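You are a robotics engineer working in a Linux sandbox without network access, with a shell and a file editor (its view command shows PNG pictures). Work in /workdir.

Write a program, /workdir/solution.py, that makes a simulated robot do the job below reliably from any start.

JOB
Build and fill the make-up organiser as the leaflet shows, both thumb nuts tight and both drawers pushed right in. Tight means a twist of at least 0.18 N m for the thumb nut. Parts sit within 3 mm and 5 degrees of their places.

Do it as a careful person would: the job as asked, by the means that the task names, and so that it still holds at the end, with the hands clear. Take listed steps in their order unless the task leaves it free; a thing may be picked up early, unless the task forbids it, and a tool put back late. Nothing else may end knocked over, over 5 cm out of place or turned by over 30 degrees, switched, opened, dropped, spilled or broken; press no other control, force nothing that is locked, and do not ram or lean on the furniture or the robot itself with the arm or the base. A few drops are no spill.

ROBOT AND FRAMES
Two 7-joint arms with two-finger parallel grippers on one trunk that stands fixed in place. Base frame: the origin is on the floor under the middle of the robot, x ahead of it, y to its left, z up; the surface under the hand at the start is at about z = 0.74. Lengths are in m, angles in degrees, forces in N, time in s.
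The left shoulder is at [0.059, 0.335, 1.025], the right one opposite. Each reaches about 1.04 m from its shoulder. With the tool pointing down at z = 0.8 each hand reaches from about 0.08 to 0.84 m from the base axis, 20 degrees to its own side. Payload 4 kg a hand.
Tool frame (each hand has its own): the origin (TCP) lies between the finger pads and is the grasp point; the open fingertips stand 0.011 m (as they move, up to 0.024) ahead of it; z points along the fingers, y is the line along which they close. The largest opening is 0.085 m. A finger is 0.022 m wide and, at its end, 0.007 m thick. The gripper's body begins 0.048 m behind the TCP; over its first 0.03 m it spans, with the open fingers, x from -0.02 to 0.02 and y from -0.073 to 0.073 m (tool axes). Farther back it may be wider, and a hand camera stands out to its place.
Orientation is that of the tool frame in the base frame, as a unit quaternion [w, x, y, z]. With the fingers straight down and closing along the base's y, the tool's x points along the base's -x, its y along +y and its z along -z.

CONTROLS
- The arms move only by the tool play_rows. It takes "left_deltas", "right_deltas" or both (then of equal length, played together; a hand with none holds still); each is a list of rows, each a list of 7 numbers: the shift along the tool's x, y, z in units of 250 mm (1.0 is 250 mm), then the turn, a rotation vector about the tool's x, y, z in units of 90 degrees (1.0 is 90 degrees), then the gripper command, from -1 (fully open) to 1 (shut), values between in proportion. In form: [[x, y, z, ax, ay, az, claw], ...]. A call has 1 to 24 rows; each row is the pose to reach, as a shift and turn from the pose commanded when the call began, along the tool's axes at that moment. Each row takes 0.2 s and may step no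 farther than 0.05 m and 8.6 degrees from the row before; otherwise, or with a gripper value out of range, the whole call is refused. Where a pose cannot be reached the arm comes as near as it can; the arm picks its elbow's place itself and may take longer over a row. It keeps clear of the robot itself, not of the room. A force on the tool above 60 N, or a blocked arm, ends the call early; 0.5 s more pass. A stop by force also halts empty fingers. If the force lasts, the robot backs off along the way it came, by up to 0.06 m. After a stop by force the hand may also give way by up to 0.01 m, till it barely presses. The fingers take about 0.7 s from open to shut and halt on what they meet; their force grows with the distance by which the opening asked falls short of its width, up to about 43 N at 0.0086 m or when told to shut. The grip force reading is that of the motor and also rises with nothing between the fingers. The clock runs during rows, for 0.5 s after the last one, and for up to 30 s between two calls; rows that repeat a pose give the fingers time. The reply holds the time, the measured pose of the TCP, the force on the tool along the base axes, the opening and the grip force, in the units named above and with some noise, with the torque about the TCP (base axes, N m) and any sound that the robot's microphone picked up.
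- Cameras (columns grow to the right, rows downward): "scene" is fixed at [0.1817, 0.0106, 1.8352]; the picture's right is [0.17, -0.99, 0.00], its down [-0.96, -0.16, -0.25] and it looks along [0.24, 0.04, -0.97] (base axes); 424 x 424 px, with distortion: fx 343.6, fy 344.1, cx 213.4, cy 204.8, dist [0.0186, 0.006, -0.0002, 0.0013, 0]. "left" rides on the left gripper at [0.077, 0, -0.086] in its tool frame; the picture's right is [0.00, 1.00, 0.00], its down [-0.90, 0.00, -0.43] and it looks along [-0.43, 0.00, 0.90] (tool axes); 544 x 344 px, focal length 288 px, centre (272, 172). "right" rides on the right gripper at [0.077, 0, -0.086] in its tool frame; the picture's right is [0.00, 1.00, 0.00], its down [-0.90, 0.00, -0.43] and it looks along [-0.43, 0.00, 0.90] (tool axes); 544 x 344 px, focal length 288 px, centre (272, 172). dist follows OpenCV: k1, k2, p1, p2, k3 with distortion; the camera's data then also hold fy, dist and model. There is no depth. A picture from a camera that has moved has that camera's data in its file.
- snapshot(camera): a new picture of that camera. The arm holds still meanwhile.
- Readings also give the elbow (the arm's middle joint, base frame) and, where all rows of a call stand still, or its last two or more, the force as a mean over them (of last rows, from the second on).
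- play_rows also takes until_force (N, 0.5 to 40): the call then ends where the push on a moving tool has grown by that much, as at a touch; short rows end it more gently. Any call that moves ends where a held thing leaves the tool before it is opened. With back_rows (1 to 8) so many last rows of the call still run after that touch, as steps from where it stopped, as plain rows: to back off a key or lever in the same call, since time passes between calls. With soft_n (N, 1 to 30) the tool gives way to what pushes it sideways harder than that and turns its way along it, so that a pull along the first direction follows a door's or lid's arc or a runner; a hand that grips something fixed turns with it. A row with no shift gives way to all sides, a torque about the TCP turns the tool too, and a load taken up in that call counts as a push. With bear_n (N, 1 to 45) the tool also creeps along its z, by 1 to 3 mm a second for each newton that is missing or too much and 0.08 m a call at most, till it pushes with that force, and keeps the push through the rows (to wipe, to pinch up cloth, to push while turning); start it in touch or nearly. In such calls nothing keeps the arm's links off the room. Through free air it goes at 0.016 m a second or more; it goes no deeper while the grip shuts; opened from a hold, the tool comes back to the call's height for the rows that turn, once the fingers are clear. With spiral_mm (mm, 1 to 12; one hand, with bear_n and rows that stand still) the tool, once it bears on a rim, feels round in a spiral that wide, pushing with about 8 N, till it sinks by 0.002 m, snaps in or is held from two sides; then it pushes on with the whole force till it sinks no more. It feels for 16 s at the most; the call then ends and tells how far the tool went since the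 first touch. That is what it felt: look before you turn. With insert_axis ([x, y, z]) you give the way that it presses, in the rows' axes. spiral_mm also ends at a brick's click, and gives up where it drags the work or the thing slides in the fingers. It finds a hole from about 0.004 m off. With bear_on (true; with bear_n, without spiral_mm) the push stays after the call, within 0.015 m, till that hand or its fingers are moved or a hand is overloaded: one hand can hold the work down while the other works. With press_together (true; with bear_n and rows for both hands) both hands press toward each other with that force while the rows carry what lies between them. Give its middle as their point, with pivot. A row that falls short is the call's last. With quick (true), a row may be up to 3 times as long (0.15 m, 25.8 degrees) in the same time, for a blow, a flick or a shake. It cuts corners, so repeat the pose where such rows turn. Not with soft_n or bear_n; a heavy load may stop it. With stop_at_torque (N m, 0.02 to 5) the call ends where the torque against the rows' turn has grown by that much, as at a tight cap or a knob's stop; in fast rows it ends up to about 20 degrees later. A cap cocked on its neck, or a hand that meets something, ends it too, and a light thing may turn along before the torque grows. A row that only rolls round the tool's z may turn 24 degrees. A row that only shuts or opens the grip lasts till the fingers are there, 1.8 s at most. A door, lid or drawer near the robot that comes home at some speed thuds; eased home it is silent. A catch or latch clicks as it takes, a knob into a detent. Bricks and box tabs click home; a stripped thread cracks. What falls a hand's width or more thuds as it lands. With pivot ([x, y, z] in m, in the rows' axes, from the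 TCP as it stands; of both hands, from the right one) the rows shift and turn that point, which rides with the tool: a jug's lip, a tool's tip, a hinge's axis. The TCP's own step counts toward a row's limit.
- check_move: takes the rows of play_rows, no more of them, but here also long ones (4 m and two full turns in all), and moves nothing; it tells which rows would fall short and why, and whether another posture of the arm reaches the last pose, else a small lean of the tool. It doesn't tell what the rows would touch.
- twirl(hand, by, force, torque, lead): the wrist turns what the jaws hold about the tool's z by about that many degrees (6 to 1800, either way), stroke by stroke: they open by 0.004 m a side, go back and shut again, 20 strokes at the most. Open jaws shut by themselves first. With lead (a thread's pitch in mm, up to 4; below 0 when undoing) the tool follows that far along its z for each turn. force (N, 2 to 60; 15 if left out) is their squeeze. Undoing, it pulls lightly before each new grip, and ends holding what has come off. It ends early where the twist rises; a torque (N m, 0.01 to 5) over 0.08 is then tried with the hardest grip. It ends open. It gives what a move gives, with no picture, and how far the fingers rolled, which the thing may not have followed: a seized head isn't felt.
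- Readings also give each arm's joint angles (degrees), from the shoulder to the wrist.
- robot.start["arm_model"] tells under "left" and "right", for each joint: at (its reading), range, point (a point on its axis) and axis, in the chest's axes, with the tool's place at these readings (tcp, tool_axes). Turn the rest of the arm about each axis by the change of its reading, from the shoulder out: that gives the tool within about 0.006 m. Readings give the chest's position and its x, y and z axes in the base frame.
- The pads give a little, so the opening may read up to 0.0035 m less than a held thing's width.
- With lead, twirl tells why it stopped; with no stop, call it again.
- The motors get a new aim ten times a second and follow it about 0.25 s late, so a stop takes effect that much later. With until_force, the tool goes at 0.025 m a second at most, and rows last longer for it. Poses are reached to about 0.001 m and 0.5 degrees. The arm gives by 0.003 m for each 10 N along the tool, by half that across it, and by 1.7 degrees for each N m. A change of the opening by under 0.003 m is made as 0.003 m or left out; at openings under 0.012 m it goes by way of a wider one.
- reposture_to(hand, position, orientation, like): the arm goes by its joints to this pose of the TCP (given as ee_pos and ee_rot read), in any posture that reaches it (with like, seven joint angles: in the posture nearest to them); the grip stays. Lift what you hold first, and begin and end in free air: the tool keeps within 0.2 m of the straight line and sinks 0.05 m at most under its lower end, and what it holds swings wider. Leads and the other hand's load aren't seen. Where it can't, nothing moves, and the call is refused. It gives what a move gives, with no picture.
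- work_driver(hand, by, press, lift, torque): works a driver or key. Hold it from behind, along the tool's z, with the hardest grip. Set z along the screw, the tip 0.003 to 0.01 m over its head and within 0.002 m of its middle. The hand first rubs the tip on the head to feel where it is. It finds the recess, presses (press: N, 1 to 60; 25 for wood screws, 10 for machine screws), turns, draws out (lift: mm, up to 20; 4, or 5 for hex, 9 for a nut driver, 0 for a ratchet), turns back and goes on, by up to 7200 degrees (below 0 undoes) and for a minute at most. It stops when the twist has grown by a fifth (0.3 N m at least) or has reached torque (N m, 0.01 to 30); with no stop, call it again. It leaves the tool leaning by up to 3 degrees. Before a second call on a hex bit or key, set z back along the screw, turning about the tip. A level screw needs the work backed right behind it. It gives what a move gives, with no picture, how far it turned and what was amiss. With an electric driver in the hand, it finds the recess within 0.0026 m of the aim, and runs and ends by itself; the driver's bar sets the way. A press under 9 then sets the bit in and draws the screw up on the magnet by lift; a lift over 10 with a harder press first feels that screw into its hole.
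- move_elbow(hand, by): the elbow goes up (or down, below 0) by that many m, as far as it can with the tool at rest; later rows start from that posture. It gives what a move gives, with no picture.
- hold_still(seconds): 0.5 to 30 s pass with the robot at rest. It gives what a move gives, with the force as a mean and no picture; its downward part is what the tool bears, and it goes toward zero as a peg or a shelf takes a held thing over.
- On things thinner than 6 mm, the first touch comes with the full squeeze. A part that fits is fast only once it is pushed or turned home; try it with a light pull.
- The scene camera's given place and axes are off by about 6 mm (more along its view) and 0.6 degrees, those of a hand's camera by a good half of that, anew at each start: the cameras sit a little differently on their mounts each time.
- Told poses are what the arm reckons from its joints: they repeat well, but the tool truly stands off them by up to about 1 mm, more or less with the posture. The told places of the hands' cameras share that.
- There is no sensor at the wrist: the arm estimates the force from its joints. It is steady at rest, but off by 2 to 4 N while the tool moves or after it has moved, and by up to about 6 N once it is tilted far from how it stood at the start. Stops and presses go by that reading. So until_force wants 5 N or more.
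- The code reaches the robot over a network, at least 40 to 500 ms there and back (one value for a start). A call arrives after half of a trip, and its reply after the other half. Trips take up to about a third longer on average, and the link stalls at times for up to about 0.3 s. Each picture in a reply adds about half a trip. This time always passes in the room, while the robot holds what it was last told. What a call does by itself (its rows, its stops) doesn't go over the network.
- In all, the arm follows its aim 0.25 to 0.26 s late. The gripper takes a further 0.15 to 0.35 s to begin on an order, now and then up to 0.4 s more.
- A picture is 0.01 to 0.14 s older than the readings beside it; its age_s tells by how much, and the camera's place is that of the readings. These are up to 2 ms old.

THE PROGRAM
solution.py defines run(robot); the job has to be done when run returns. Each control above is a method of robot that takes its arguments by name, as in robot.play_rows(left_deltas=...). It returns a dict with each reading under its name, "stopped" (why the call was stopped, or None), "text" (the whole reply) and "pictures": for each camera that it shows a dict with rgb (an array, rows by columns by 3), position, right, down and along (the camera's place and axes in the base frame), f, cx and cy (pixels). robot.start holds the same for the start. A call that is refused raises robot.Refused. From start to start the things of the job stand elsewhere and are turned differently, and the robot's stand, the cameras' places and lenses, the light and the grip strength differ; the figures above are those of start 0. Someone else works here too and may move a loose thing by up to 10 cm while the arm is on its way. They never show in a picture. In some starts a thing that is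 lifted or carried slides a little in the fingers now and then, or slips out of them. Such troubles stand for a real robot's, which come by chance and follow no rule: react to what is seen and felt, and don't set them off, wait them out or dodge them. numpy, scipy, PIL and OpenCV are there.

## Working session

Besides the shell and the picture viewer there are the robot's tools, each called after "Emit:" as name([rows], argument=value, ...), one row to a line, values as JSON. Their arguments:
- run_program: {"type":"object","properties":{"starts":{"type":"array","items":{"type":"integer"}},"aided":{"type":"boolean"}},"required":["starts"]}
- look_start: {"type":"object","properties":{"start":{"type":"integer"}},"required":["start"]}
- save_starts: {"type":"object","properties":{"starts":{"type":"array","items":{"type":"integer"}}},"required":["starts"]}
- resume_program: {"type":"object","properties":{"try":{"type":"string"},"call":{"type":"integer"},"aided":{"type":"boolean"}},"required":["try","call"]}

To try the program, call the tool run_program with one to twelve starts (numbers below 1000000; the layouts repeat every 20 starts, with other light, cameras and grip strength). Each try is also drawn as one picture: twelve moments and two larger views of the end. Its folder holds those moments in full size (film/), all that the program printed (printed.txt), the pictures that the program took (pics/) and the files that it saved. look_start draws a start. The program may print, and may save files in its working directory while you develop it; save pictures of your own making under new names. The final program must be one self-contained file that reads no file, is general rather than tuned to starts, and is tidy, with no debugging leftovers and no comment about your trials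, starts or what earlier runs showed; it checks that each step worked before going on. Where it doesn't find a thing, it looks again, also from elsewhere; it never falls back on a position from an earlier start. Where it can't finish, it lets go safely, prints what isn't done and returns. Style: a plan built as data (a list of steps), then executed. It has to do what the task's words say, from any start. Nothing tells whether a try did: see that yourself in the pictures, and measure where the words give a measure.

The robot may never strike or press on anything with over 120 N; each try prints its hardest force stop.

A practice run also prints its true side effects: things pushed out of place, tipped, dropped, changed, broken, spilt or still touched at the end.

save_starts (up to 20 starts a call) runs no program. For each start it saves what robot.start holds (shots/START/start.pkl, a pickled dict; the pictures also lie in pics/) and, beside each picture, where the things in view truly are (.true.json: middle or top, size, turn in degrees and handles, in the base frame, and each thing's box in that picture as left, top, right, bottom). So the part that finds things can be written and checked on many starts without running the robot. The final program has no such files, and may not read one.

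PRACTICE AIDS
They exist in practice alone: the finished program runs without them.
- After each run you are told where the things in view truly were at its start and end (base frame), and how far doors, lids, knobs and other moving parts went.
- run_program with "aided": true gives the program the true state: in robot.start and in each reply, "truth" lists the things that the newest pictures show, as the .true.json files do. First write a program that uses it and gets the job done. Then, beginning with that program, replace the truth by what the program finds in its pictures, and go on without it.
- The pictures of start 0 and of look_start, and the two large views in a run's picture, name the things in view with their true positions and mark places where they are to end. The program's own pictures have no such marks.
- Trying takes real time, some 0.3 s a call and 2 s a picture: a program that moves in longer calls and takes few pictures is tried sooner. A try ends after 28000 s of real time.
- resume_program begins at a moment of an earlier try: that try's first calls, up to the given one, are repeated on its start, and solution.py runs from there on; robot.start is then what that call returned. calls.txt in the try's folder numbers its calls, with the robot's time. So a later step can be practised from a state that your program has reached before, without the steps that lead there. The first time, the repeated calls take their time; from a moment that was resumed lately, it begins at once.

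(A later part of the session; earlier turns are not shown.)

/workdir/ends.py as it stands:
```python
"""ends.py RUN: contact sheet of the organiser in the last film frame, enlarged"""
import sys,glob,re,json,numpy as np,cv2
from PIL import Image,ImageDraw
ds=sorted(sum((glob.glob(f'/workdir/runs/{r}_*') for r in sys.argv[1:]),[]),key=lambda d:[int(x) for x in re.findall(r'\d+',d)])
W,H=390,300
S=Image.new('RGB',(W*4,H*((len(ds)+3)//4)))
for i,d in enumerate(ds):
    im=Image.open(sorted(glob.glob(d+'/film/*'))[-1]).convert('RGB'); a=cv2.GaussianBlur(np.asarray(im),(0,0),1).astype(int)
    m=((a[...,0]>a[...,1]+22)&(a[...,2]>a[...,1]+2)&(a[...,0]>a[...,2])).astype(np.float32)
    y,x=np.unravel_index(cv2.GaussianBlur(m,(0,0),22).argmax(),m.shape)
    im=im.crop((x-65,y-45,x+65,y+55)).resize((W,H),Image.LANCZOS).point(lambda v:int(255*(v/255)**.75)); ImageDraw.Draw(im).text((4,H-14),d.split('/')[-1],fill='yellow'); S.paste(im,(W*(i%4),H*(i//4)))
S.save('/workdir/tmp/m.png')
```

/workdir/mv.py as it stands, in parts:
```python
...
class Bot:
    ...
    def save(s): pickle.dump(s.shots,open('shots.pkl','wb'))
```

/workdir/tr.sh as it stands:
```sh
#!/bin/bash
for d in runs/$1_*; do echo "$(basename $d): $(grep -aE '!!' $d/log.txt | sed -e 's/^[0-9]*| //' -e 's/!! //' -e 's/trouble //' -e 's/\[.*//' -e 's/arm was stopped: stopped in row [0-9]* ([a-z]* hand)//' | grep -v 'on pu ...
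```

Emit:
run_program(starts=[84,85,86,87,88,89,90,91,102,103,99,95])

```text
start 84: the program ran to its end; ended at 1662 s after 689 calls; force stops 0; side effects: none; picture: runs/032_start84/film.png
truly, at the start (base frame, m): organiser base middle [0.469, 0.204, 0.777], turned -83.0 degrees; stepped wall panel middle [0.562, 0.555, 0.789], turned -77.0 degrees; stepped wall panel middle [0.571, 0.514, 0.789], turned -77.0 degrees; stepped wall panel middle [0.58, 0.473, 0.789], turned -77.0 degrees; stepped wall panel middle [0.59, 0.432, 0.789], turned -77.0 degrees; slotted divider middle [0.436, -0.046, 0.785], turned -175.0 degrees; mirror panel middle [0.439, -0.09, 0.837], turned -175.0 degrees; deck board middle [0.298, 0.187, 0.753], turned -88.0 degrees; small drawer middle [0.319, 0.444, 0.759], turned -85.0 degrees; brush cup middle [0.454, -0.241, 0.789], turned -32.0 degrees; small drawer middle [0.337, 0.66, 0.759], turned 44.0 degrees; brush cup middle [0.576, -0.219, 0.789], turned -165.0 degrees; lipstick middle [0.231, -0.169, 0.781], turned -114.0 degrees; lipstick middle [0.376, -0.182, 0.781], turned -93.0 degrees; lipstick middle [0.329, -0.233, 0.781], turned -52.0 degrees; thumb nut middle [0.429, -0.149, 0.746], turned 4.0 degrees
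truly, at the end (base frame, m): organiser base middle [0.469, 0.204, 0.777], turned -83.0 degrees; stepped wall panel middle [0.454, 0.332, 0.79], turned -83.0 degrees; stepped wall panel middle [0.465, 0.247, 0.79], turned -83.0 degrees; stepped wall panel middle [0.476, 0.161, 0.79], turned -83.0 degrees; stepped wall panel middle [0.486, 0.076, 0.79], turned -83.0 degrees; slotted divider middle [0.477, 0.205, 0.794], turned -83.0 degrees; mirror panel middle [0.521, 0.21, 0.845], turned -83.0 degrees; deck board middle [0.438, 0.2, 0.799], turned 97.0 degrees; small drawer middle [0.449, 0.115, 0.775], turned -83.0 degrees; brush cup middle [0.489, 0.293, 0.805], turned -83.0 degrees; small drawer middle [0.428, 0.286, 0.775], turned -83.0 degrees; brush cup middle [0.509, 0.121, 0.805], turned -83.0 degrees; lipstick middle [0.434, 0.227, 0.789], turned -83.0 degrees; lipstick middle [0.438, 0.2, 0.789], turned -83.0 degrees; lipstick middle [0.441, 0.173, 0.789], turned 7.0 degrees; thumb nut middle [0.42, 0.351, 0.808], turned -6.0 degrees

start 85: the program ran to its end; ended at 1560 s after 698 calls; force stops 0; side effects: none; picture: runs/032_start85/film.png
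truly, at the start (base frame, m): organiser base middle [0.649, 0.168, 0.777], turned -68.0 degrees; stepped wall panel middle [0.622, 0.585, 0.789], turned -87.0 degrees; stepped wall panel middle [0.624, 0.543, 0.789], turned -87.0 degrees; stepped wall panel middle [0.626, 0.501, 0.789], turned -87.0 degrees; stepped wall panel middle [0.629, 0.459, 0.789], turned -87.0 degrees; slotted divider middle [0.659, -0.059, 0.785], turned 176.0 degrees; mirror panel middle [0.656, -0.103, 0.837], turned 176.0 degrees; deck board middle [0.45, 0.185, 0.753], turned -95.0 degrees; small drawer middle [0.504, 0.459, 0.759], turned -87.0 degrees; brush cup middle [0.721, -0.321, 0.789], turned 37.0 degrees; small drawer middle [0.473, 0.571, 0.759], turned -92.0 degrees; brush cup middle [0.817, -0.223, 0.789], turned 118.0 degrees; lipstick middle [0.428, -0.182, 0.781], turned -90.0 degrees; lipstick middle [0.669, -0.187, 0.781], turned -104.0 degrees; lipstick middle [0.521, -0.201, 0.781], turned -64.0 degrees; thumb nut middle [0.587, -0.193, 0.746], turned 49.0 degrees
truly, at the end (base frame, m): organiser base middle [0.649, 0.168, 0.777], turned -68.0 degrees; stepped wall panel middle [0.603, 0.288, 0.79], turned -68.0 degrees; stepped wall panel middle [0.634, 0.208, 0.79], turned -68.0 degrees; stepped wall panel middle [0.666, 0.129, 0.79], turned -68.0 degrees; stepped wall panel middle [0.697, 0.048, 0.79], turned -68.0 degrees; slotted divider middle [0.657, 0.171, 0.793], turned 112.0 degrees; mirror panel middle [0.698, 0.187, 0.845], turned -68.0 degrees; deck board middle [0.62, 0.156, 0.799], turned -69.0 degrees; small drawer middle [0.652, 0.077, 0.775], turned -68.0 degrees; small drawer middle [0.589, 0.236, 0.775], turned -68.0 degrees; brush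 cup middle [0.708, 0.099, 0.805], turned 111.0 degrees; lipstick middle [0.61, 0.181, 0.789], turned -68.0 degrees; lipstick middle [0.62, 0.156, 0.789], turned -68.0 degrees; lipstick middle [0.63, 0.132, 0.789], turned -69.0 degrees; thumb nut middle [0.564, 0.298, 0.808], turned -165.0 degrees; panel rack middle [0.624, 0.522, 0.754], turned -87.0 degrees

start 86: the program ran to its end; ended at 2126 s after 872 calls; force stops 0; side effects: none; picture: runs/032_start86/film.png
truly, at the start (base frame, m): organiser base middle [0.686, 0.127, 0.777], turned -82.0 degrees; stepped wall panel middle [0.652, 0.489, 0.789], turned -99.0 degrees; stepped wall panel middle [0.646, 0.447, 0.789], turned -99.0 degrees; stepped wall panel middle [0.639, 0.406, 0.789], turned -99.0 degrees; stepped wall panel middle [0.632, 0.365, 0.789], turned -99.0 degrees; slotted divider middle [0.644, -0.104, 0.785], turned 173.0 degrees; mirror panel middle [0.639, -0.147, 0.837], turned 173.0 degrees; deck board middle [0.516, 0.115, 0.753], turned -97.0 degrees; small drawer middle [0.51, 0.447, 0.759], turned -15.0 degrees; brush cup middle [0.505, -0.418, 0.789], turned -24.0 degrees; small drawer middle [0.59, 0.606, 0.759], turned -150.0 degrees; brush cup middle [0.771, -0.318, 0.789], turned -121.0 degrees; lipstick middle [0.513, -0.288, 0.781], turned -70.0 degrees; lipstick middle [0.591, -0.213, 0.781], turned -104.0 degrees; lipstick middle [0.613, -0.296, 0.781], turned -68.0 degrees; thumb nut middle [0.662, -0.23, 0.746], turned 114.0 degrees
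truly, at the end (base frame, m): organiser base middle [0.686, 0.127, 0.777], turned -82.0 degrees; stepped wall panel middle [0.669, 0.255, 0.79], turned -82.0 degrees; stepped wall panel middle [0.681, 0.17, 0.79], turned -82.0 degrees; stepped wall panel middle [0.693, 0.085, 0.79], turned -82.0 degrees; stepped wall panel middle [0.705, -0.001, 0.79], turned -82.0 degrees; slotted divider middle [0.694, 0.128, 0.794], turned 98.0 degrees; mirror panel middle [0.738, 0.134, 0.845], turned -82.0 degrees; deck board middle [0.655, 0.123, 0.799], turned -82.0 degrees; small drawer middle [0.667, 0.038, 0.775], turned -82.0 degrees; brush cup middle [0.704, 0.216, 0.805], turned -82.0 degrees; small drawer middle [0.644, 0.208, 0.775], turned -82.0 degrees; brush cup middle [0.727, 0.046, 0.805], turned -83.0 degrees; lipstick middle [0.651, 0.149, 0.789], turned 8.0 degrees; lipstick middle [0.655, 0.123, 0.789], turned -82.0 degrees; lipstick middle [0.659, 0.096, 0.789], turned 98.0 degrees; thumb nut middle [0.676, -0.028, 0.808], turned -41.0 degrees

start 87: the program ran to its end; ended at 1503 s after 712 calls; force stops 0; side effects: none; picture: runs/032_start87/film.png
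truly, at the start (base frame, m): organiser base middle [0.488, 0.0, 0.777], turned 93.0 degrees; stepped wall panel middle [0.525, 0.392, 0.789], turned -110.0 degrees; stepped wall panel middle [0.511, 0.353, 0.789], turned -110.0 degrees; stepped wall panel middle [0.497, 0.313, 0.789], turned -110.0 degrees; stepped wall panel middle [0.483, 0.274, 0.789], turned -110.0 degrees; slotted divider middle [0.415, -0.249, 0.785], turned 177.0 degrees; mirror panel middle [0.413, -0.293, 0.837], turned 177.0 degrees; deck board middle [0.32, -0.021, 0.753], turned -78.0 degrees; small drawer middle [0.344, 0.228, 0.759], turned 85.0 degrees; brush cup middle [0.382, -0.548, 0.789], turned 81.0 degrees; small drawer middle [0.321, 0.382, 0.759], turned 147.0 degrees; brush cup middle [0.495, -0.506, 0.789], turned 29.0 degrees; lipstick middle [0.271, -0.409, 0.781], turned -52.0 degrees; lipstick middle [0.477, -0.411, 0.781], turned -108.0 degrees; lipstick middle [0.404, -0.399, 0.781], turned -99.0 degrees; thumb nut middle [0.616, -0.334, 0.746], turned 163.0 degrees
truly, at the end (base frame, m): organiser base middle [0.488, 0.0, 0.777], turned 93.0 degrees; stepped wall panel middle [0.493, -0.129, 0.79], turned 93.0 degrees; stepped wall panel middle [0.489, -0.043, 0.79], turned 92.0 degrees; stepped wall panel middle [0.485, 0.043, 0.79], turned 92.0 degrees; stepped wall panel middle [0.481, 0.129, 0.79], turned 92.0 degrees; slotted divider middle [0.48, 0.0, 0.793], turned 92.0 degrees; mirror panel middle [0.436, -0.002, 0.845], turned 92.0 degrees; deck board middle [0.519, 0.002, 0.799], turned -87.0 degrees; small drawer middle [0.515, 0.088, 0.775], turned 92.0 degrees; brush cup middle [0.455, 0.085, 0.805], turned 92.0 degrees; small drawer middle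 [0.523, -0.085, 0.775], turned 92.0 degrees; brush cup middle [0.462, -0.087, 0.805], turned 93.0 degrees; lipstick middle [0.52, -0.025, 0.789], turned 2.0 degrees; lipstick middle [0.519, 0.002, 0.789], turned -87.0 degrees; lipstick middle [0.518, 0.028, 0.789], turned -89.0 degrees; thumb nut middle [0.512, 0.153, 0.808], turned -165.0 degrees

start 88: the program ran to its end; ended at 1602 s after 679 calls; force stops 0; side effects: none; picture: runs/032_start88/film.png
truly, at the start (base frame, m): organiser base middle [0.597, 0.067, 0.777], turned -103.0 degrees; stepped wall panel middle [0.614, 0.44, 0.789], turned -102.0 degrees; stepped wall panel middle [0.605, 0.399, 0.789], turned -102.0 degrees; stepped wall panel middle [0.596, 0.358, 0.789], turned -102.0 degrees; stepped wall panel middle [0.587, 0.317, 0.789], turned -102.0 degrees; slotted divider middle [0.558, -0.189, 0.785], turned 179.0 degrees; mirror panel middle [0.557, -0.233, 0.837], turned 179.0 degrees; deck board middle [0.432, 0.018, 0.753], turned -91.0 degrees; small drawer middle [0.422, 0.268, 0.759], turned -125.0 degrees; brush cup middle [0.575, -0.341, 0.789], turned -67.0 degrees; small drawer middle [0.452, 0.447, 0.759], turned -159.0 degrees; brush cup middle [0.416, -0.341, 0.789], turned 177.0 degrees; lipstick middle [0.453, -0.414, 0.781], turned -87.0 degrees; lipstick middle [0.514, -0.286, 0.781], turned -100.0 degrees; lipstick middle [0.496, -0.328, 0.781], turned -101.0 degrees; thumb nut middle [0.434, -0.288, 0.746], turned 8.0 degrees
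truly, at the end (base frame, m): organiser base middle [0.597, 0.067, 0.777], turned -103.0 degrees; stepped wall panel middle [0.628, 0.193, 0.79], turned -103.0 degrees; stepped wall panel middle [0.609, 0.109, 0.79], turned -103.0 degrees; stepped wall panel middle [0.589, 0.025, 0.79], turned -103.0 degrees; stepped wall panel middle [0.569, -0.058, 0.79], turned -103.0 degrees; slotted divider middle [0.606, 0.066, 0.794], turned 77.0 degrees; mirror panel middle [0.648, 0.056, 0.845], turned -103.0 degrees; deck board middle [0.567, 0.074, 0.799], turned -103.0 degrees; small drawer middle [0.548, -0.009, 0.775], turned -103.0 degrees; brush cup middle [0.646, 0.145, 0.805], turned -103.0 degrees; small drawer middle [0.588, 0.158, 0.775], turned -103.0 degrees; brush cup middle [0.608, -0.023, 0.805], turned -103.0 degrees; lipstick middle [0.574, 0.101, 0.789], turned -13.0 degrees; lipstick middle [0.568, 0.074, 0.789], turned -103.0 degrees; lipstick middle [0.561, 0.049, 0.789], turned -103.0 degrees; thumb nut middle [0.602, 0.222, 0.808], turned 24.0 degrees

start 89: the program ran to its end; ended at 1541 s after 675 calls; force stops 0; side effects: none; picture: runs/032_start89/film.png
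truly, at the start (base frame, m): organiser base middle [0.514, 0.072, 0.777], turned -99.0 degrees; stepped wall panel middle [0.556, 0.425, 0.789], turned -83.0 degrees; stepped wall panel middle [0.562, 0.383, 0.789], turned -83.0 degrees; stepped wall panel middle [0.567, 0.341, 0.789], turned -83.0 degrees; stepped wall panel middle [0.573, 0.3, 0.789], turned -83.0 degrees; slotted divider middle [0.524, -0.153, 0.785], turned -179.0 degrees; mirror panel middle [0.525, -0.197, 0.837], turned -179.0 degrees; deck board middle [0.349, 0.09, 0.753], turned -87.0 degrees; small drawer middle [0.428, 0.401, 0.759], turned 113.0 degrees; brush cup middle [0.456, -0.469, 0.789], turned 26.0 degrees; small drawer middle [0.536, 0.518, 0.759], turned 78.0 degrees; brush cup middle [0.687, -0.276, 0.789], turned -29.0 degrees; lipstick middle [0.536, -0.373, 0.781], turned -95.0 degrees; lipstick middle [0.446, -0.254, 0.781], turned -100.0 degrees; lipstick middle [0.482, -0.31, 0.781], turned -85.0 degrees; thumb nut middle [0.313, -0.18, 0.746], turned 58.0 degrees
truly, at the end (base frame, m): organiser base middle [0.514, 0.072, 0.777], turned -99.0 degrees; stepped wall panel middle [0.535, 0.2, 0.79], turned -99.0 degrees; stepped wall panel middle [0.522, 0.115, 0.79], turned -99.0 degrees; stepped wall panel middle [0.509, 0.029, 0.79], turned -99.0 degrees; stepped wall panel middle [0.496, -0.056, 0.79], turned -99.0 degrees; slotted divider middle [0.523, 0.071, 0.793], turned 81.0 degrees; mirror panel middle [0.566, 0.064, 0.845], turned -99.0 degrees; deck board middle [0.483, 0.076, 0.799], turned 81.0 degrees; small drawer middle [0.471, -0.008, 0.775], turned -99.0 degrees; brush cup middle [0.558, 0.153, 0.805], turned 82.0 degrees; small drawer middle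 [0.497, 0.161, 0.775], turned -99.0 degrees; brush cup middle [0.531, -0.017, 0.805], turned 82.0 degrees; lipstick middle [0.488, 0.103, 0.789], turned -9.0 degrees; lipstick middle [0.484, 0.076, 0.789], turned -99.0 degrees; lipstick middle [0.48, 0.05, 0.789], turned -9.0 degrees; thumb nut middle [0.507, 0.227, 0.808], turned 73.0 degrees

start 90: the program ran to its end; ended at 1723 s after 712 calls; force stops 0; side effects: none; picture: runs/032_start90/film.png
truly, at the start (base frame, m): organiser base middle [0.574, 0.107, 0.777], turned -93.0 degrees; stepped wall panel middle [0.621, 0.508, 0.789], turned -90.0 degrees; stepped wall panel middle [0.621, 0.466, 0.789], turned -90.0 degrees; stepped wall panel middle [0.621, 0.424, 0.789], turned -90.0 degrees; stepped wall panel middle [0.621, 0.382, 0.789], turned -90.0 degrees; slotted divider middle [0.545, -0.114, 0.785], turned -180.0 degrees; mirror panel middle [0.545, -0.158, 0.837], turned -180.0 degrees; deck board middle [0.397, 0.192, 0.753], turned -91.0 degrees; small drawer middle [0.496, 0.389, 0.759], turned -109.0 degrees; brush cup middle [0.423, -0.332, 0.789], turned 178.0 degrees; small drawer middle [0.61, 0.617, 0.759], turned -54.0 degrees; brush cup middle [0.566, -0.238, 0.789], turned 51.0 degrees; lipstick middle [0.509, -0.337, 0.781], turned -111.0 degrees; lipstick middle [0.369, -0.154, 0.781], turned -56.0 degrees; lipstick middle [0.572, -0.307, 0.781], turned -94.0 degrees; thumb nut middle [0.419, -0.229, 0.746], turned -75.0 degrees
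truly, at the end (base frame, m): organiser base middle [0.574, 0.107, 0.777], turned -93.0 degrees; stepped wall panel middle [0.582, 0.235, 0.79], turned -93.0 degrees; stepped wall panel middle [0.578, 0.15, 0.79], turned -93.0 degrees; stepped wall panel middle [0.573, 0.064, 0.79], turned -93.0 degrees; stepped wall panel middle [0.569, -0.023, 0.79], turned -93.0 degrees; slotted divider middle [0.583, 0.106, 0.793], turned -93.0 degrees; mirror panel middle [0.627, 0.104, 0.845], turned -93.0 degrees; deck board middle [0.543, 0.108, 0.799], turned -93.0 degrees; small drawer middle [0.539, 0.022, 0.775], turned -93.0 degrees; brush cup middle [0.6, 0.019, 0.805], turned -93.0 degrees; small drawer middle [0.548, 0.194, 0.775], turned -93.0 degrees; brush cup middle [0.609, 0.191, 0.805], turned 87.0 degrees; lipstick middle [0.545, 0.135, 0.789], turned -3.0 degrees; lipstick middle [0.543, 0.108, 0.789], turned -2.0 degrees; lipstick middle [0.542, 0.082, 0.789], turned -93.0 degrees; thumb nut middle [0.536, -0.044, 0.808], turned -81.0 degrees

start 91: the program ran to its end; ended at 1600 s after 734 calls; force stops 0; side effects: none; picture: runs/032_start91/film.png
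truly, at the start (base frame, m): organiser base middle [0.474, 0.161, 0.777], turned -95.0 degrees; stepped wall panel middle [0.497, 0.524, 0.789], turned -92.0 degrees; stepped wall panel middle [0.495, 0.482, 0.789], turned -92.0 degrees; stepped wall panel middle [0.494, 0.44, 0.789], turned -92.0 degrees; stepped wall panel middle [0.492, 0.398, 0.789], turned -92.0 degrees; slotted divider middle [0.473, -0.075, 0.785], turned -177.0 degrees; mirror panel middle [0.476, -0.118, 0.837], turned -177.0 degrees; deck board middle [0.297, 0.176, 0.753], turned -89.0 degrees; small drawer middle [0.336, 0.439, 0.759], turned 179.0 degrees; brush cup middle [0.637, -0.299, 0.789], turned 127.0 degrees; small drawer middle [0.515, 0.65, 0.759], turned 158.0 degrees; brush cup middle [0.73, -0.173, 0.789], turned 164.0 degrees; lipstick middle [0.349, -0.268, 0.781], turned -72.0 degrees; lipstick middle [0.377, -0.183, 0.781], turned -85.0 degrees; lipstick middle [0.423, -0.305, 0.781], turned -77.0 degrees; thumb nut middle [0.275, -0.045, 0.746], turned 130.0 degrees
truly, at the end (base frame, m): organiser base middle [0.474, 0.161, 0.777], turned -95.0 degrees; stepped wall panel middle [0.487, 0.29, 0.79], turned -95.0 degrees; stepped wall panel middle [0.479, 0.204, 0.79], turned -95.0 degrees; stepped wall panel middle [0.471, 0.118, 0.79], turned -95.0 degrees; stepped wall panel middle [0.463, 0.033, 0.79], turned -95.0 degrees; slotted divider middle [0.482, 0.161, 0.793], turned -95.0 degrees; mirror panel middle [0.526, 0.156, 0.845], turned -95.0 degrees; deck board middle [0.443, 0.164, 0.799], turned -95.0 degrees; small drawer middle [0.435, 0.078, 0.775], turned -95.0 degrees; brush cup middle [0.511, 0.244, 0.805], turned 85.0 degrees; small drawer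 middle [0.451, 0.25, 0.775], turned -95.0 degrees; brush cup middle [0.497, 0.073, 0.805], turned -95.0 degrees; lipstick middle [0.446, 0.191, 0.789], turned -5.0 degrees; lipstick middle [0.443, 0.164, 0.789], turned -95.0 degrees; lipstick middle [0.44, 0.137, 0.789], turned -5.0 degrees; thumb nut middle [0.457, 0.315, 0.808], turned 63.0 degrees

start 102: the program ran to its end; ended at 1898 s after 890 calls; force stops 0; side effects: none; picture: runs/032_start102/film.png
truly, at the start (base frame, m): organiser base middle [0.532, 0.052, 0.777], turned -90.0 degrees; stepped wall panel middle [0.631, 0.476, 0.789], turned -81.0 degrees; stepped wall panel middle [0.637, 0.435, 0.789], turned -81.0 degrees; stepped wall panel middle [0.644, 0.393, 0.789], turned -81.0 degrees; stepped wall panel middle [0.65, 0.352, 0.789], turned -81.0 degrees; slotted divider middle [0.5, -0.153, 0.785], turned -180.0 degrees; mirror panel middle [0.5, -0.197, 0.837], turned -180.0 degrees; deck board middle [0.335, 0.126, 0.753], turned -89.0 degrees; small drawer middle [0.496, 0.343, 0.759], turned -49.0 degrees; brush cup middle [0.702, -0.27, 0.789], turned -32.0 degrees; small drawer middle [0.357, 0.433, 0.759], turned 150.0 degrees; brush cup middle [0.514, -0.288, 0.789], turned -27.0 degrees; lipstick middle [0.367, -0.343, 0.781], turned -64.0 degrees; lipstick middle [0.41, -0.241, 0.781], turned -86.0 degrees; lipstick middle [0.489, -0.359, 0.781], turned -86.0 degrees; thumb nut middle [0.343, -0.238, 0.746], turned -25.0 degrees
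truly, at the end (base frame, m): organiser base middle [0.531, 0.052, 0.777], turned -90.0 degrees; stepped wall panel middle [0.533, 0.181, 0.79], turned -90.0 degrees; stepped wall panel middle [0.533, 0.095, 0.79], turned -90.0 degrees; stepped wall panel middle [0.533, 0.009, 0.79], turned -90.0 degrees; stepped wall panel middle [0.532, -0.077, 0.79], turned -90.0 degrees; slotted divider middle [0.54, 0.052, 0.793], turned 90.0 degrees; mirror panel middle [0.584, 0.052, 0.845], turned -90.0 degrees; deck board middle [0.5, 0.053, 0.799], turned -90.0 degrees; small drawer middle [0.501, 0.138, 0.775], turned -90.0 degrees; brush cup middle [0.562, -0.034, 0.805], turned -90.0 degrees; small drawer middle [0.5, -0.034, 0.775], turned -90.0 degrees; lipstick middle [0.501, 0.079, 0.789], turned -1.0 degrees; lipstick middle [0.501, 0.053, 0.789], turned -91.0 degrees; lipstick middle [0.5, 0.026, 0.789], turned -90.0 degrees; thumb nut middle [0.501, 0.204, 0.808], turned 9.0 degrees; thumb nut middle [0.5, -0.1, 0.808], turned -77.0 degrees

start 103: the program ran to its end; ended at 1423 s after 679 calls; force stops 0; side effects: none; picture: runs/032_start103/film.png
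truly, at the start (base frame, m): organiser base middle [0.594, -0.019, 0.777], turned -104.0 degrees; stepped wall panel middle [0.591, 0.342, 0.789], turned -72.0 degrees; stepped wall panel middle [0.604, 0.302, 0.789], turned -72.0 degrees; stepped wall panel middle [0.617, 0.262, 0.789], turned -72.0 degrees; stepped wall panel middle [0.63, 0.222, 0.789], turned -72.0 degrees; slotted divider middle [0.57, -0.255, 0.785], turned -180.0 degrees; mirror panel middle [0.57, -0.299, 0.837], turned -180.0 degrees; deck board middle [0.381, -0.064, 0.753], turned -92.0 degrees; small drawer middle [0.462, 0.319, 0.759], turned -110.0 degrees; brush cup middle [0.402, -0.458, 0.789], turned -68.0 degrees; small drawer middle [0.574, 0.494, 0.759], turned -147.0 degrees; brush cup middle [0.616, -0.385, 0.789], turned -137.0 degrees; lipstick middle [0.422, -0.362, 0.781], turned -58.0 degrees; lipstick middle [0.538, -0.394, 0.781], turned -70.0 degrees; lipstick middle [0.489, -0.362, 0.781], turned -96.0 degrees; thumb nut middle [0.367, -0.324, 0.746], turned -106.0 degrees
truly, at the end (base frame, m): organiser base middle [0.594, -0.019, 0.777], turned -104.0 degrees; stepped wall panel middle [0.627, 0.106, 0.79], turned -104.0 degrees; stepped wall panel middle [0.606, 0.022, 0.79], turned -104.0 degrees; stepped wall panel middle [0.585, -0.061, 0.79], turned -104.0 degrees; stepped wall panel middle [0.564, -0.145, 0.79], turned -104.0 degrees; slotted divider middle [0.602, -0.022, 0.794], turned 76.0 degrees; mirror panel middle [0.645, -0.032, 0.845], turned -104.0 degrees; deck board middle [0.564, -0.012, 0.799], turned -104.0 degrees; small drawer middle [0.544, -0.095, 0.775], turned -104.0 degrees; brush cup middle [0.603, -0.111, 0.805], turned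 -104.0 degrees; small drawer middle [0.585, 0.071, 0.775], turned -104.0 degrees; brush cup middle [0.644, 0.057, 0.805], turned -104.0 degrees; lipstick middle [0.57, 0.014, 0.789], turned -14.0 degrees; lipstick middle [0.564, -0.012, 0.789], turned -14.0 degrees; lipstick middle [0.558, -0.038, 0.789], turned -104.0 degrees; thumb nut middle [0.527, -0.159, 0.808], turned -110.0 degrees

start 99: the program ran to its end; ended at 1736 s after 705 calls; force stops 0; side effects: none; picture: runs/032_start99/film.png
truly, at the start (base frame, m): organiser base middle [0.614, 0.147, 0.777], turned -102.0 degrees; stepped wall panel middle [0.616, 0.503, 0.789], turned -69.0 degrees; stepped wall panel middle [0.631, 0.464, 0.789], turned -69.0 degrees; stepped wall panel middle [0.646, 0.425, 0.789], turned -69.0 degrees; stepped wall panel middle [0.661, 0.386, 0.789], turned -69.0 degrees; slotted divider middle [0.539, -0.109, 0.785], turned 177.0 degrees; mirror panel middle [0.537, -0.153, 0.837], turned 177.0 degrees; deck board middle [0.417, 0.101, 0.753], turned -94.0 degrees; small drawer middle [0.415, 0.358, 0.759], turned -9.0 degrees; brush cup middle [0.688, -0.263, 0.789], turned -118.0 degrees; small drawer middle [0.504, 0.503, 0.759], turned -88.0 degrees; brush cup middle [0.654, -0.361, 0.789], turned -139.0 degrees; lipstick middle [0.56, -0.274, 0.781], turned -66.0 degrees; lipstick middle [0.435, -0.218, 0.781], turned -61.0 degrees; lipstick middle [0.385, -0.215, 0.781], turned -104.0 degrees; thumb nut middle [0.362, -0.157, 0.746], turned 110.0 degrees
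truly, at the end (base frame, m): organiser base middle [0.613, 0.147, 0.777], turned -102.0 degrees; stepped wall panel middle [0.641, 0.273, 0.79], turned -101.0 degrees; stepped wall panel middle [0.624, 0.189, 0.79], turned -101.0 degrees; stepped wall panel middle [0.606, 0.104, 0.79], turned -101.0 degrees; stepped wall panel middle [0.588, 0.02, 0.79], turned -101.0 degrees; slotted divider middle [0.622, 0.145, 0.794], turned -102.0 degrees; mirror panel middle [0.665, 0.137, 0.845], turned -102.0 degrees; deck board middle [0.583, 0.152, 0.799], turned -102.0 degrees; small drawer middle [0.566, 0.068, 0.775], turned -102.0 degrees; brush cup middle [0.661, 0.225, 0.805], turned -102.0 degrees; small drawer middle [0.601, 0.237, 0.775], turned -102.0 degrees; brush cup middle [0.626, 0.055, 0.805], turned -102.0 degrees; lipstick middle [0.589, 0.179, 0.789], turned -12.0 degrees; lipstick middle [0.583, 0.152, 0.789], turned -12.0 degrees; lipstick middle [0.578, 0.126, 0.789], turned -102.0 degrees; thumb nut middle [0.614, 0.302, 0.808], turned 143.0 degrees

start 95: the program ran to its end; ended at 1767 s after 825 calls; force stops 0; side effects: none; picture: runs/032_start95/film.png
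truly, at the start (base frame, m): organiser base middle [0.668, -0.037, 0.777], turned 85.0 degrees; stepped wall panel middle [0.7, 0.335, 0.789], turned -65.0 degrees; stepped wall panel middle [0.718, 0.297, 0.789], turned -65.0 degrees; stepped wall panel middle [0.736, 0.258, 0.789], turned -65.0 degrees; stepped wall panel middle [0.754, 0.22, 0.789], turned -65.0 degrees; slotted divider middle [0.602, -0.258, 0.785], turned -180.0 degrees; mirror panel middle [0.602, -0.302, 0.837], turned -180.0 degrees; deck board middle [0.451, -0.035, 0.753], turned -83.0 degrees; small drawer middle [0.531, 0.284, 0.759], turned -103.0 degrees; brush cup middle [0.561, -0.514, 0.789], turned 20.0 degrees; small drawer middle [0.474, 0.433, 0.759], turned -76.0 degrees; brush cup middle [0.837, -0.502, 0.789], turned 110.0 degrees; lipstick middle [0.433, -0.39, 0.781], turned -53.0 degrees; lipstick middle [0.503, -0.369, 0.781], turned -83.0 degrees; lipstick middle [0.465, -0.337, 0.781], turned -66.0 degrees; thumb nut middle [0.591, -0.386, 0.746], turned -24.0 degrees
truly, at the end (base frame, m): organiser base middle [0.668, -0.037, 0.777], turned 85.0 degrees; stepped wall panel middle [0.663, -0.08, 0.79], turned 85.0 degrees; stepped wall panel middle [0.67, 0.006, 0.79], turned 85.0 degrees; stepped wall panel middle [0.657, -0.166, 0.79], turned 85.0 degrees; stepped wall panel middle [0.677, 0.092, 0.79], turned 86.0 degrees; slotted divider middle [0.66, -0.036, 0.794], turned 85.0 degrees; mirror panel middle [0.616, -0.033, 0.845], turned 85.0 degrees; deck board middle [0.699, -0.04, 0.799], turned -95.0 degrees; small drawer middle [0.705, 0.047, 0.775], turned 85.0 degrees; brush cup middle [0.631, -0.12, 0.805], turned 86.0 degrees; small drawer middle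 [0.692, -0.125, 0.775], turned 85.0 degrees; brush cup middle [0.644, 0.051, 0.805], turned 86.0 degrees; lipstick middle [0.697, -0.067, 0.789], turned -4.0 degrees; lipstick middle [0.699, -0.04, 0.789], turned -95.0 degrees; lipstick middle [0.702, -0.013, 0.789], turned -94.0 degrees; thumb nut middle [0.687, -0.191, 0.808], turned -30.0 degrees
```

```bash
cd /workdir; ./tr.sh 032; python ends.py 032
```

```text
032_start102: the left arm didn't get where it should|the left : the held thing left the tool; the comma|the drawer isn't where it was|2 the right : the held thing left the tool; the comm|
032_start103: 
032_start84: 
032_start85: 
032_start86: the thumb nut 2 doesn't sit in its place|
032_start87: 
032_start88: 
032_start89: 
032_start90: the nut isn't where it was|
032_start91: the left : the held thing left the tool; the comma|
032_start95: the fingers met something on their way to the draw|
032_start99: the fingers met something on their way to the draw|
```

View /workdir/tmp/m.png

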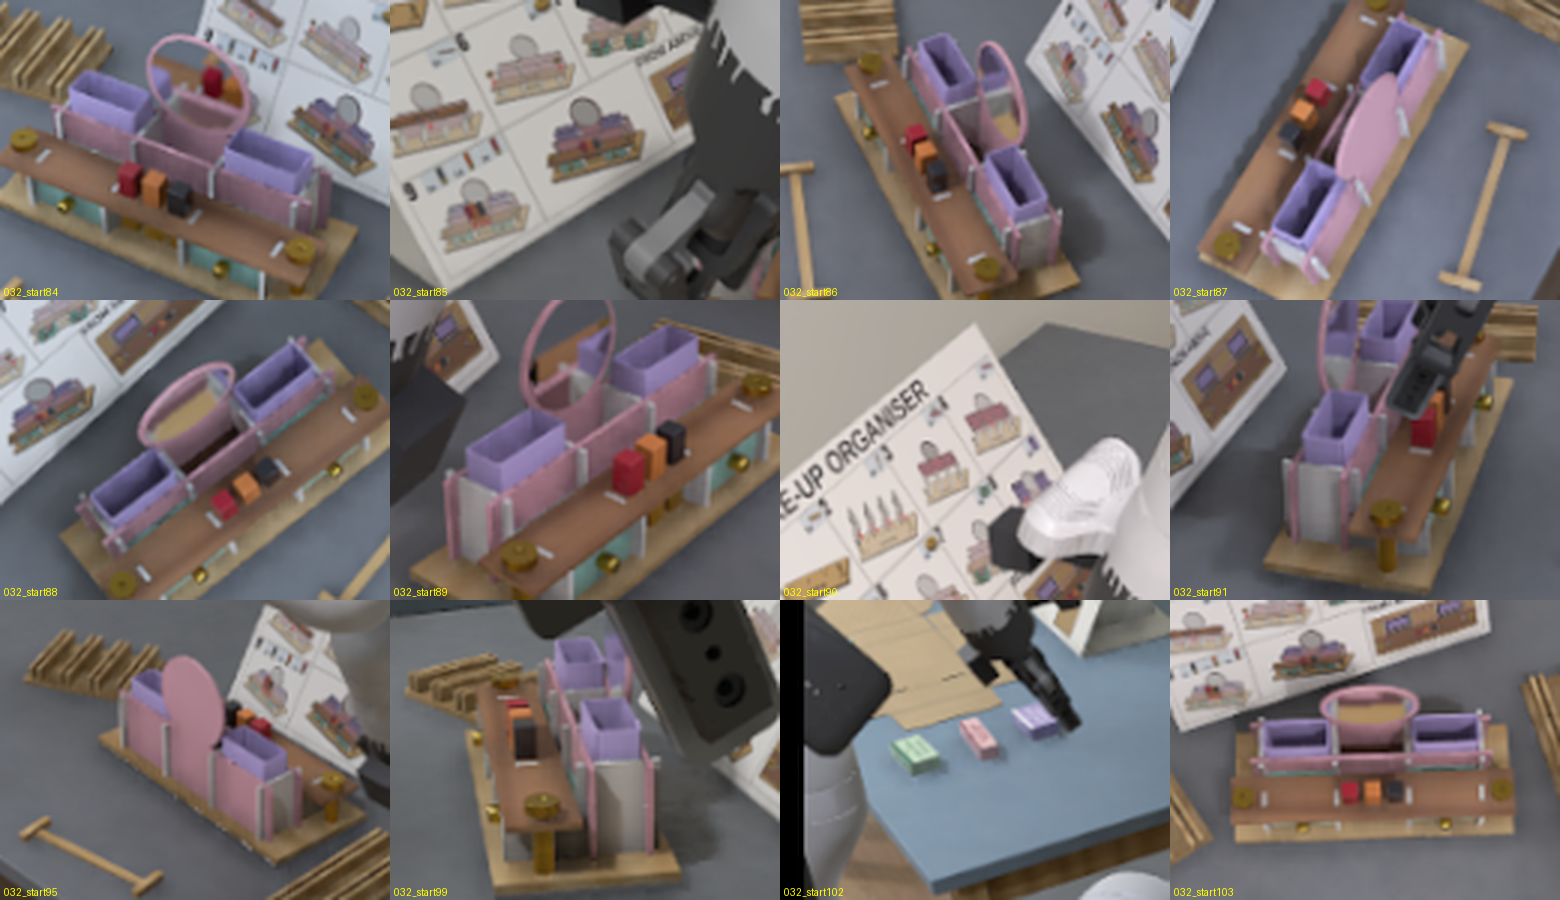

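```bash
cd /workdir && cat ends.py; ls runs/032_start85/film | tail -4; python - <<'E'
from PIL import Image
import glob
ims=[]
for s in (85,90,102):
    im=Image.open(f'/workdir/runs/032_start{s}/film.png'); w,h=im.size; print(w,h)
    ims.append(im.crop((0,int(h*.56),w,h)))
W=ims[0].width; C=Image.new('RGB',(W,sum(i.height for i in ims))); y=0
for i in ims: C.paste(i,(0,y)); y+=i.height
C.save('/workdir/tmp/m.png')
E
```

```text
"""ends.py RUN: contact sheet of the organiser in the last film frame, enlarged"""
import sys,glob,re,json,numpy as np,cv2
from PIL import Image,ImageDraw
ds=sorted(sum((glob.glob(f'/workdir/runs/{r}_*') for r in sys.argv[1:]),[]),key=lambda d:[int(x) for x in re.findall(r'\d+',d)])
W,H=390,300
S=Image.new('RGB',(W*4,H*((len(ds)+3)//4)))
for i,d in enumerate(ds):
    im=Image.open(sorted(glob.glob(d+'/film/*'))[-1]).convert('RGB'); a=cv2.GaussianBlur(np.asarray(im),(0,0),1).astype(int)
    m=((a[...,0]>a[...,1]+22)&(a[...,2]>a[...,1]+2)&(a[...,0]>a[...,2])).astype(np.float32)
    y,x=np.unravel_index(cv2.GaussianBlur(m,(0,0),22).argmax(),m.shape)
    im=im.crop((x-65,y-45,x+65,y+55)).resize((W,H),Image.LANCZOS).point(lambda v:int(255*(v/255)**.75)); ImageDraw.Draw(im).text((4,H-14),d.split('/')[-1],fill='yellow'); S.paste(im,(W*(i%4),H*(i//4)))
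S.save('/workdir/tmp/m.png')
08_894s.png
09_1159s.png
10_1354s.png
11_1560s.png
1280 1000
1280 1000
1280 1000
```

View /workdir/tmp/m.png

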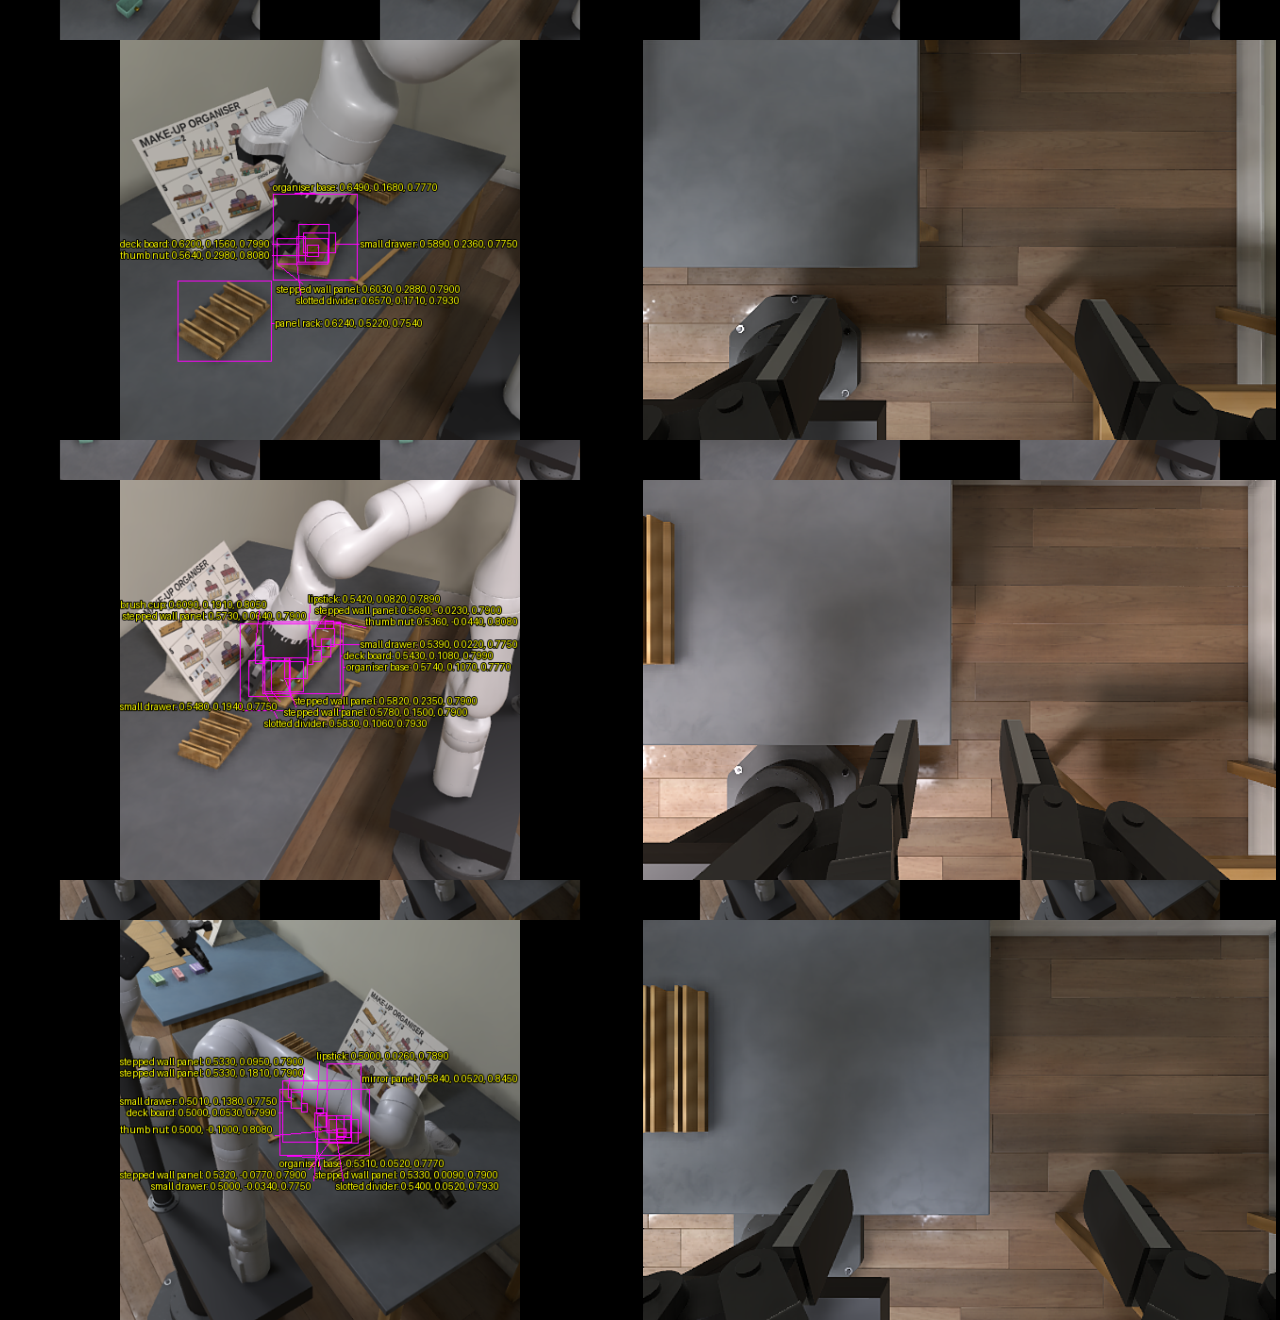

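```bash
cd /workdir && ls runs/032_start85/pics | tail -5; cat > ends2.py <<'E'
"""ends2.py RUN_startN...: the last pictures the program took"""
import sys,glob,re
from PIL import Image,ImageDraw
n=4; W,H=408,258
ds=sum((sorted(glob.glob(f'/workdir/runs/{r}')) for r in sys.argv[1:]),[])
S=Image.new('RGB',(W*n,H*len(ds)))
for i,d in enumerate(ds):
    ps=sorted(glob.glob(d+'/pics/*.png'),key=lambda p:int(re.findall(r'\d+',p.split('/')[-1])[0]))
    for j,p in enumerate(ps[-n:]):
        im=Image.open(p).convert('RGB').resize((W,H),Image.LANCZOS); ImageDraw.Draw(im).text((4,H-14),d.split('/')[-1]+' '+p.split('/')[-1],fill='yellow'); S.paste(im,(W*j,H*i))
S.save('/workdir/tmp/m.png')
E
python ends2.py 032_start85 032_start90 032_start102
```

```text
748_left.png
753_right.json
753_right.png
754_left.json
754_left.png
```

View /workdir/tmp/m.png

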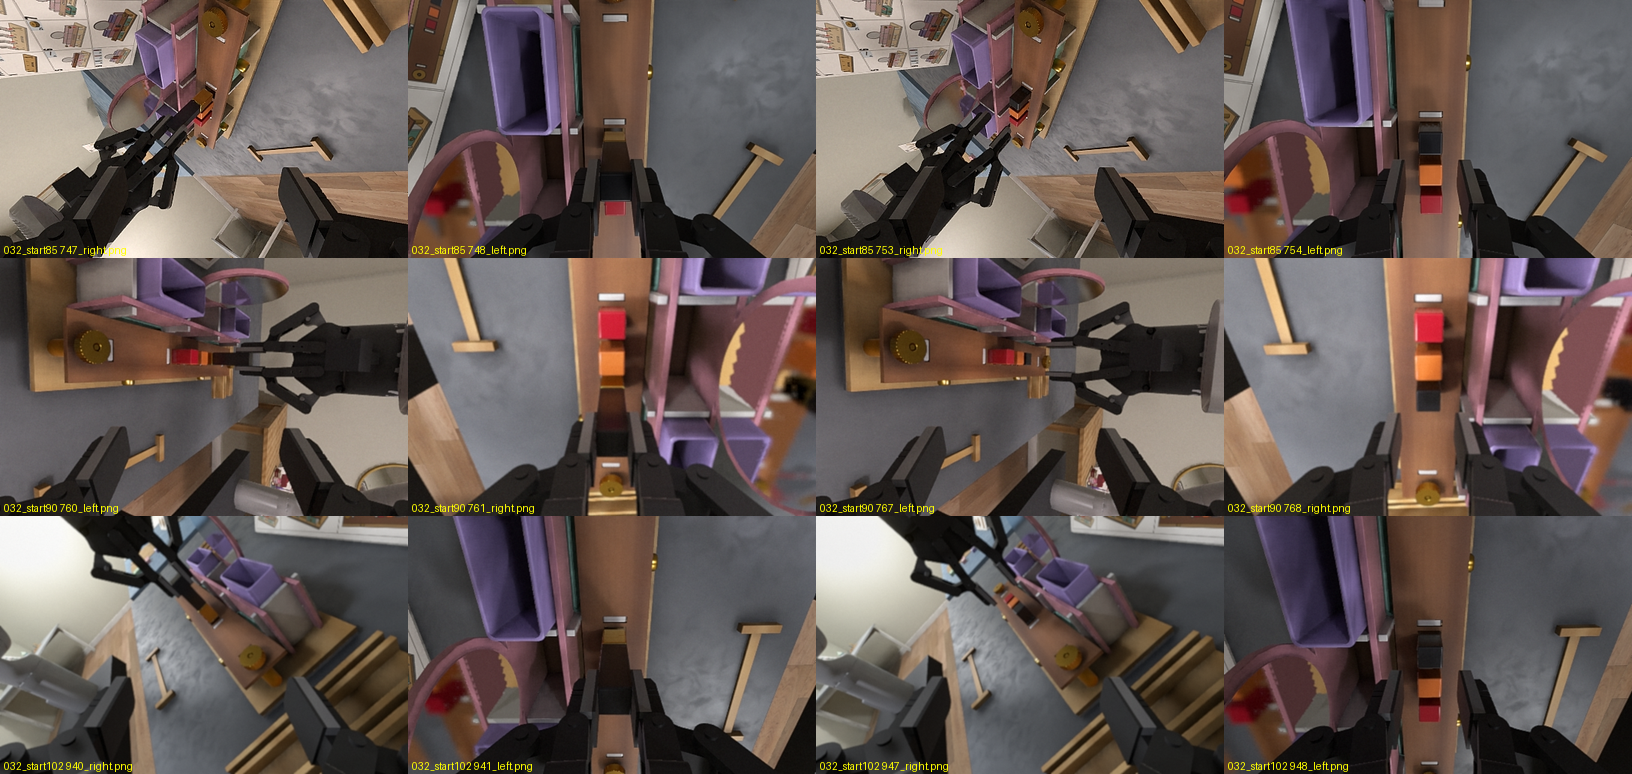

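```bash
cd /workdir && for s in 95 99; do grep -B8 -A3 "met something" runs/032_start$s/log.txt | sed -e 's/  */ /g' | cut -c1-200; echo; done; grep -B14 -A3 "didn't get where" runs/032_start102/log.txt | sed -e 's/  */ /g' | cut -c1-220
```

```text
561| pushed [ 0.17 -0.33 0.37 0.02 0.01 0.03] [1.7, 1.0, 0.5]
566| base 0.87 [-0.28 -0.2 0.06 -0.03 0. 0.25]
569| base 0.86 [ 0.11 0.07 -0.12 -0.02 -0.01 -0.07]
569| inspect drawer 1 0.91 0 [-0.22 0.63 0.16 -0.05 -0.01 0.02]
569| == checkpoint drawer 2 clock 1340.5 real 977
573| refit drawer 0.68 [-0.28 0.86 -0.11 -0.02 0. -0.35]
575| note play_rows left stopped in row 6 (left hand): the force on the tool changed by as much as was asked; the commanded pose now lies on the row's line, as far along as the tool got ["stopped in r
576| doubt drawer green
576| !! trouble the fingers met something on their way to the drawer
576| == checkpoint trouble clock 1351.8 real 983
589| below 0.95 [ 0.81 -0.66 -0.13 -0. -0.01 -0.19]
596| below 0.94 [-0.12 0.18 -0.14 0.03 -0.02 -0.01]

414| base 0.85 [-0.07 -0.14 -0.26 0.01 -0.07 -0.11]
414| inspect thumb nut 2 0.98 0 [ 0.25 -0.38 0.04 -0.14 0.12 0. ]
417| base 0.91 [ 0.29 0.26 0.44 0.06 -0.04 -0.08]
417| inspect thumb nut 2 0.92 0 [ 0.1 -0.1 0.01 -0.14 0.1 0. ]
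417| == checkpoint drawer 1 clock 1182.1 real 810
421| refit drawer 0.79 [ 0.4 0.53 -0.07 0.02 -0. -0.37]
423| note play_rows left stopped in row 6 (left hand): the force on the tool changed by as much as was asked; the commanded pose now lies on the row's line, as far along as the tool got ["stopped in r
424| doubt drawer green
424| !! trouble the fingers met something on their way to the drawer
424| == checkpoint trouble clock 1195.2 real 815
437| below 0.89 [-0.28 -0.49 0.27 0. 0.01 -0.05]
444| below 0.91 [ 0.42 -0.41 -0.23 0.05 0.02 -0.08]

318| ends 9.495839956121763 9.167765547687202
319| note play_rows left stopped in row 4 (left hand): the force on the tool changed by as much as was asked; the commanded pose now lies on the row's line, as far along as the tool got ["stopped in row 4 (left hand): th
319| advance [ 0. 0. -1.5] stopped [ 0.53 -1.01 5. -0.08 -0.14 0.34] [-1.1, 0.0, 0.5]
320| note play_rows left stopped in row 3 (left hand): it sank and bears again, or is held from two sides; the commanded pose is now the measured one ['the left tool went since the first touch: [-0.0004, 0.001, 0.0]', 's
320| spiral [-0.83 -1.07 -0.33 -0.04 -0.22 0.17] [-1.0, -1.2, -2.3]
323| base 0.71 [ 0.18 -1.18 0.09 -0.11 0.02 0.47]
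323| measure deck 2 0.82 held [-2.04 -0.04 1.31 -0.01 4.34 0.05] 0.0568
323| ends 0.05579152178892247 -0.9478142707144473
325| note play_rows left None ['left hand out of reach, approached as far as the arm can: row 5 (row 5: joint 4, 6 at its end (1 is at the shoulder); short by 0.009 m and 0.0 degrees)']
325| short left [-0.88 0.71 17.83 0.12 0.16 -0.19] [54.6, 81.0, 75.6, 2.4, -59.1, 116.9, 42.8]
326| note play_rows left None ['left hand out of reach, approached as far as the arm can: row 1 (row 1: joint 4, 6 at its end (1 is at the shoulder); short by 0.005 m and 0.0 degrees)']
326| short left [-2.01 1.63 13.62 0.2 0.4 -0.21] [54.5, 80.7, 75.4, 1.9, -59.1, 117.2, 42.6]
327| note play_rows left None ['left hand out of reach, approached as far as the arm can: row 1 (row 1: joint 4, 6 at its end (1 is at the shoulder); short by 0.004 m and 0.0 degrees)']
327| short left [-2.04 2.24 11.12 0.47 0.39 0.23] [54.5, 80.5, 75.4, 1.6, -59.0, 117.4, 42.9]
327| !! trouble the left arm didn't get where it should
327| == checkpoint trouble clock 623.6 real 544
330| base 0.77 [ 0.38 0.47 0.12 0.21 -0.07 -0.44]
330| inspect deck 0.81 0.82 [-0.97 0.06 -0.47 0.11 -0.01 0.04]
```

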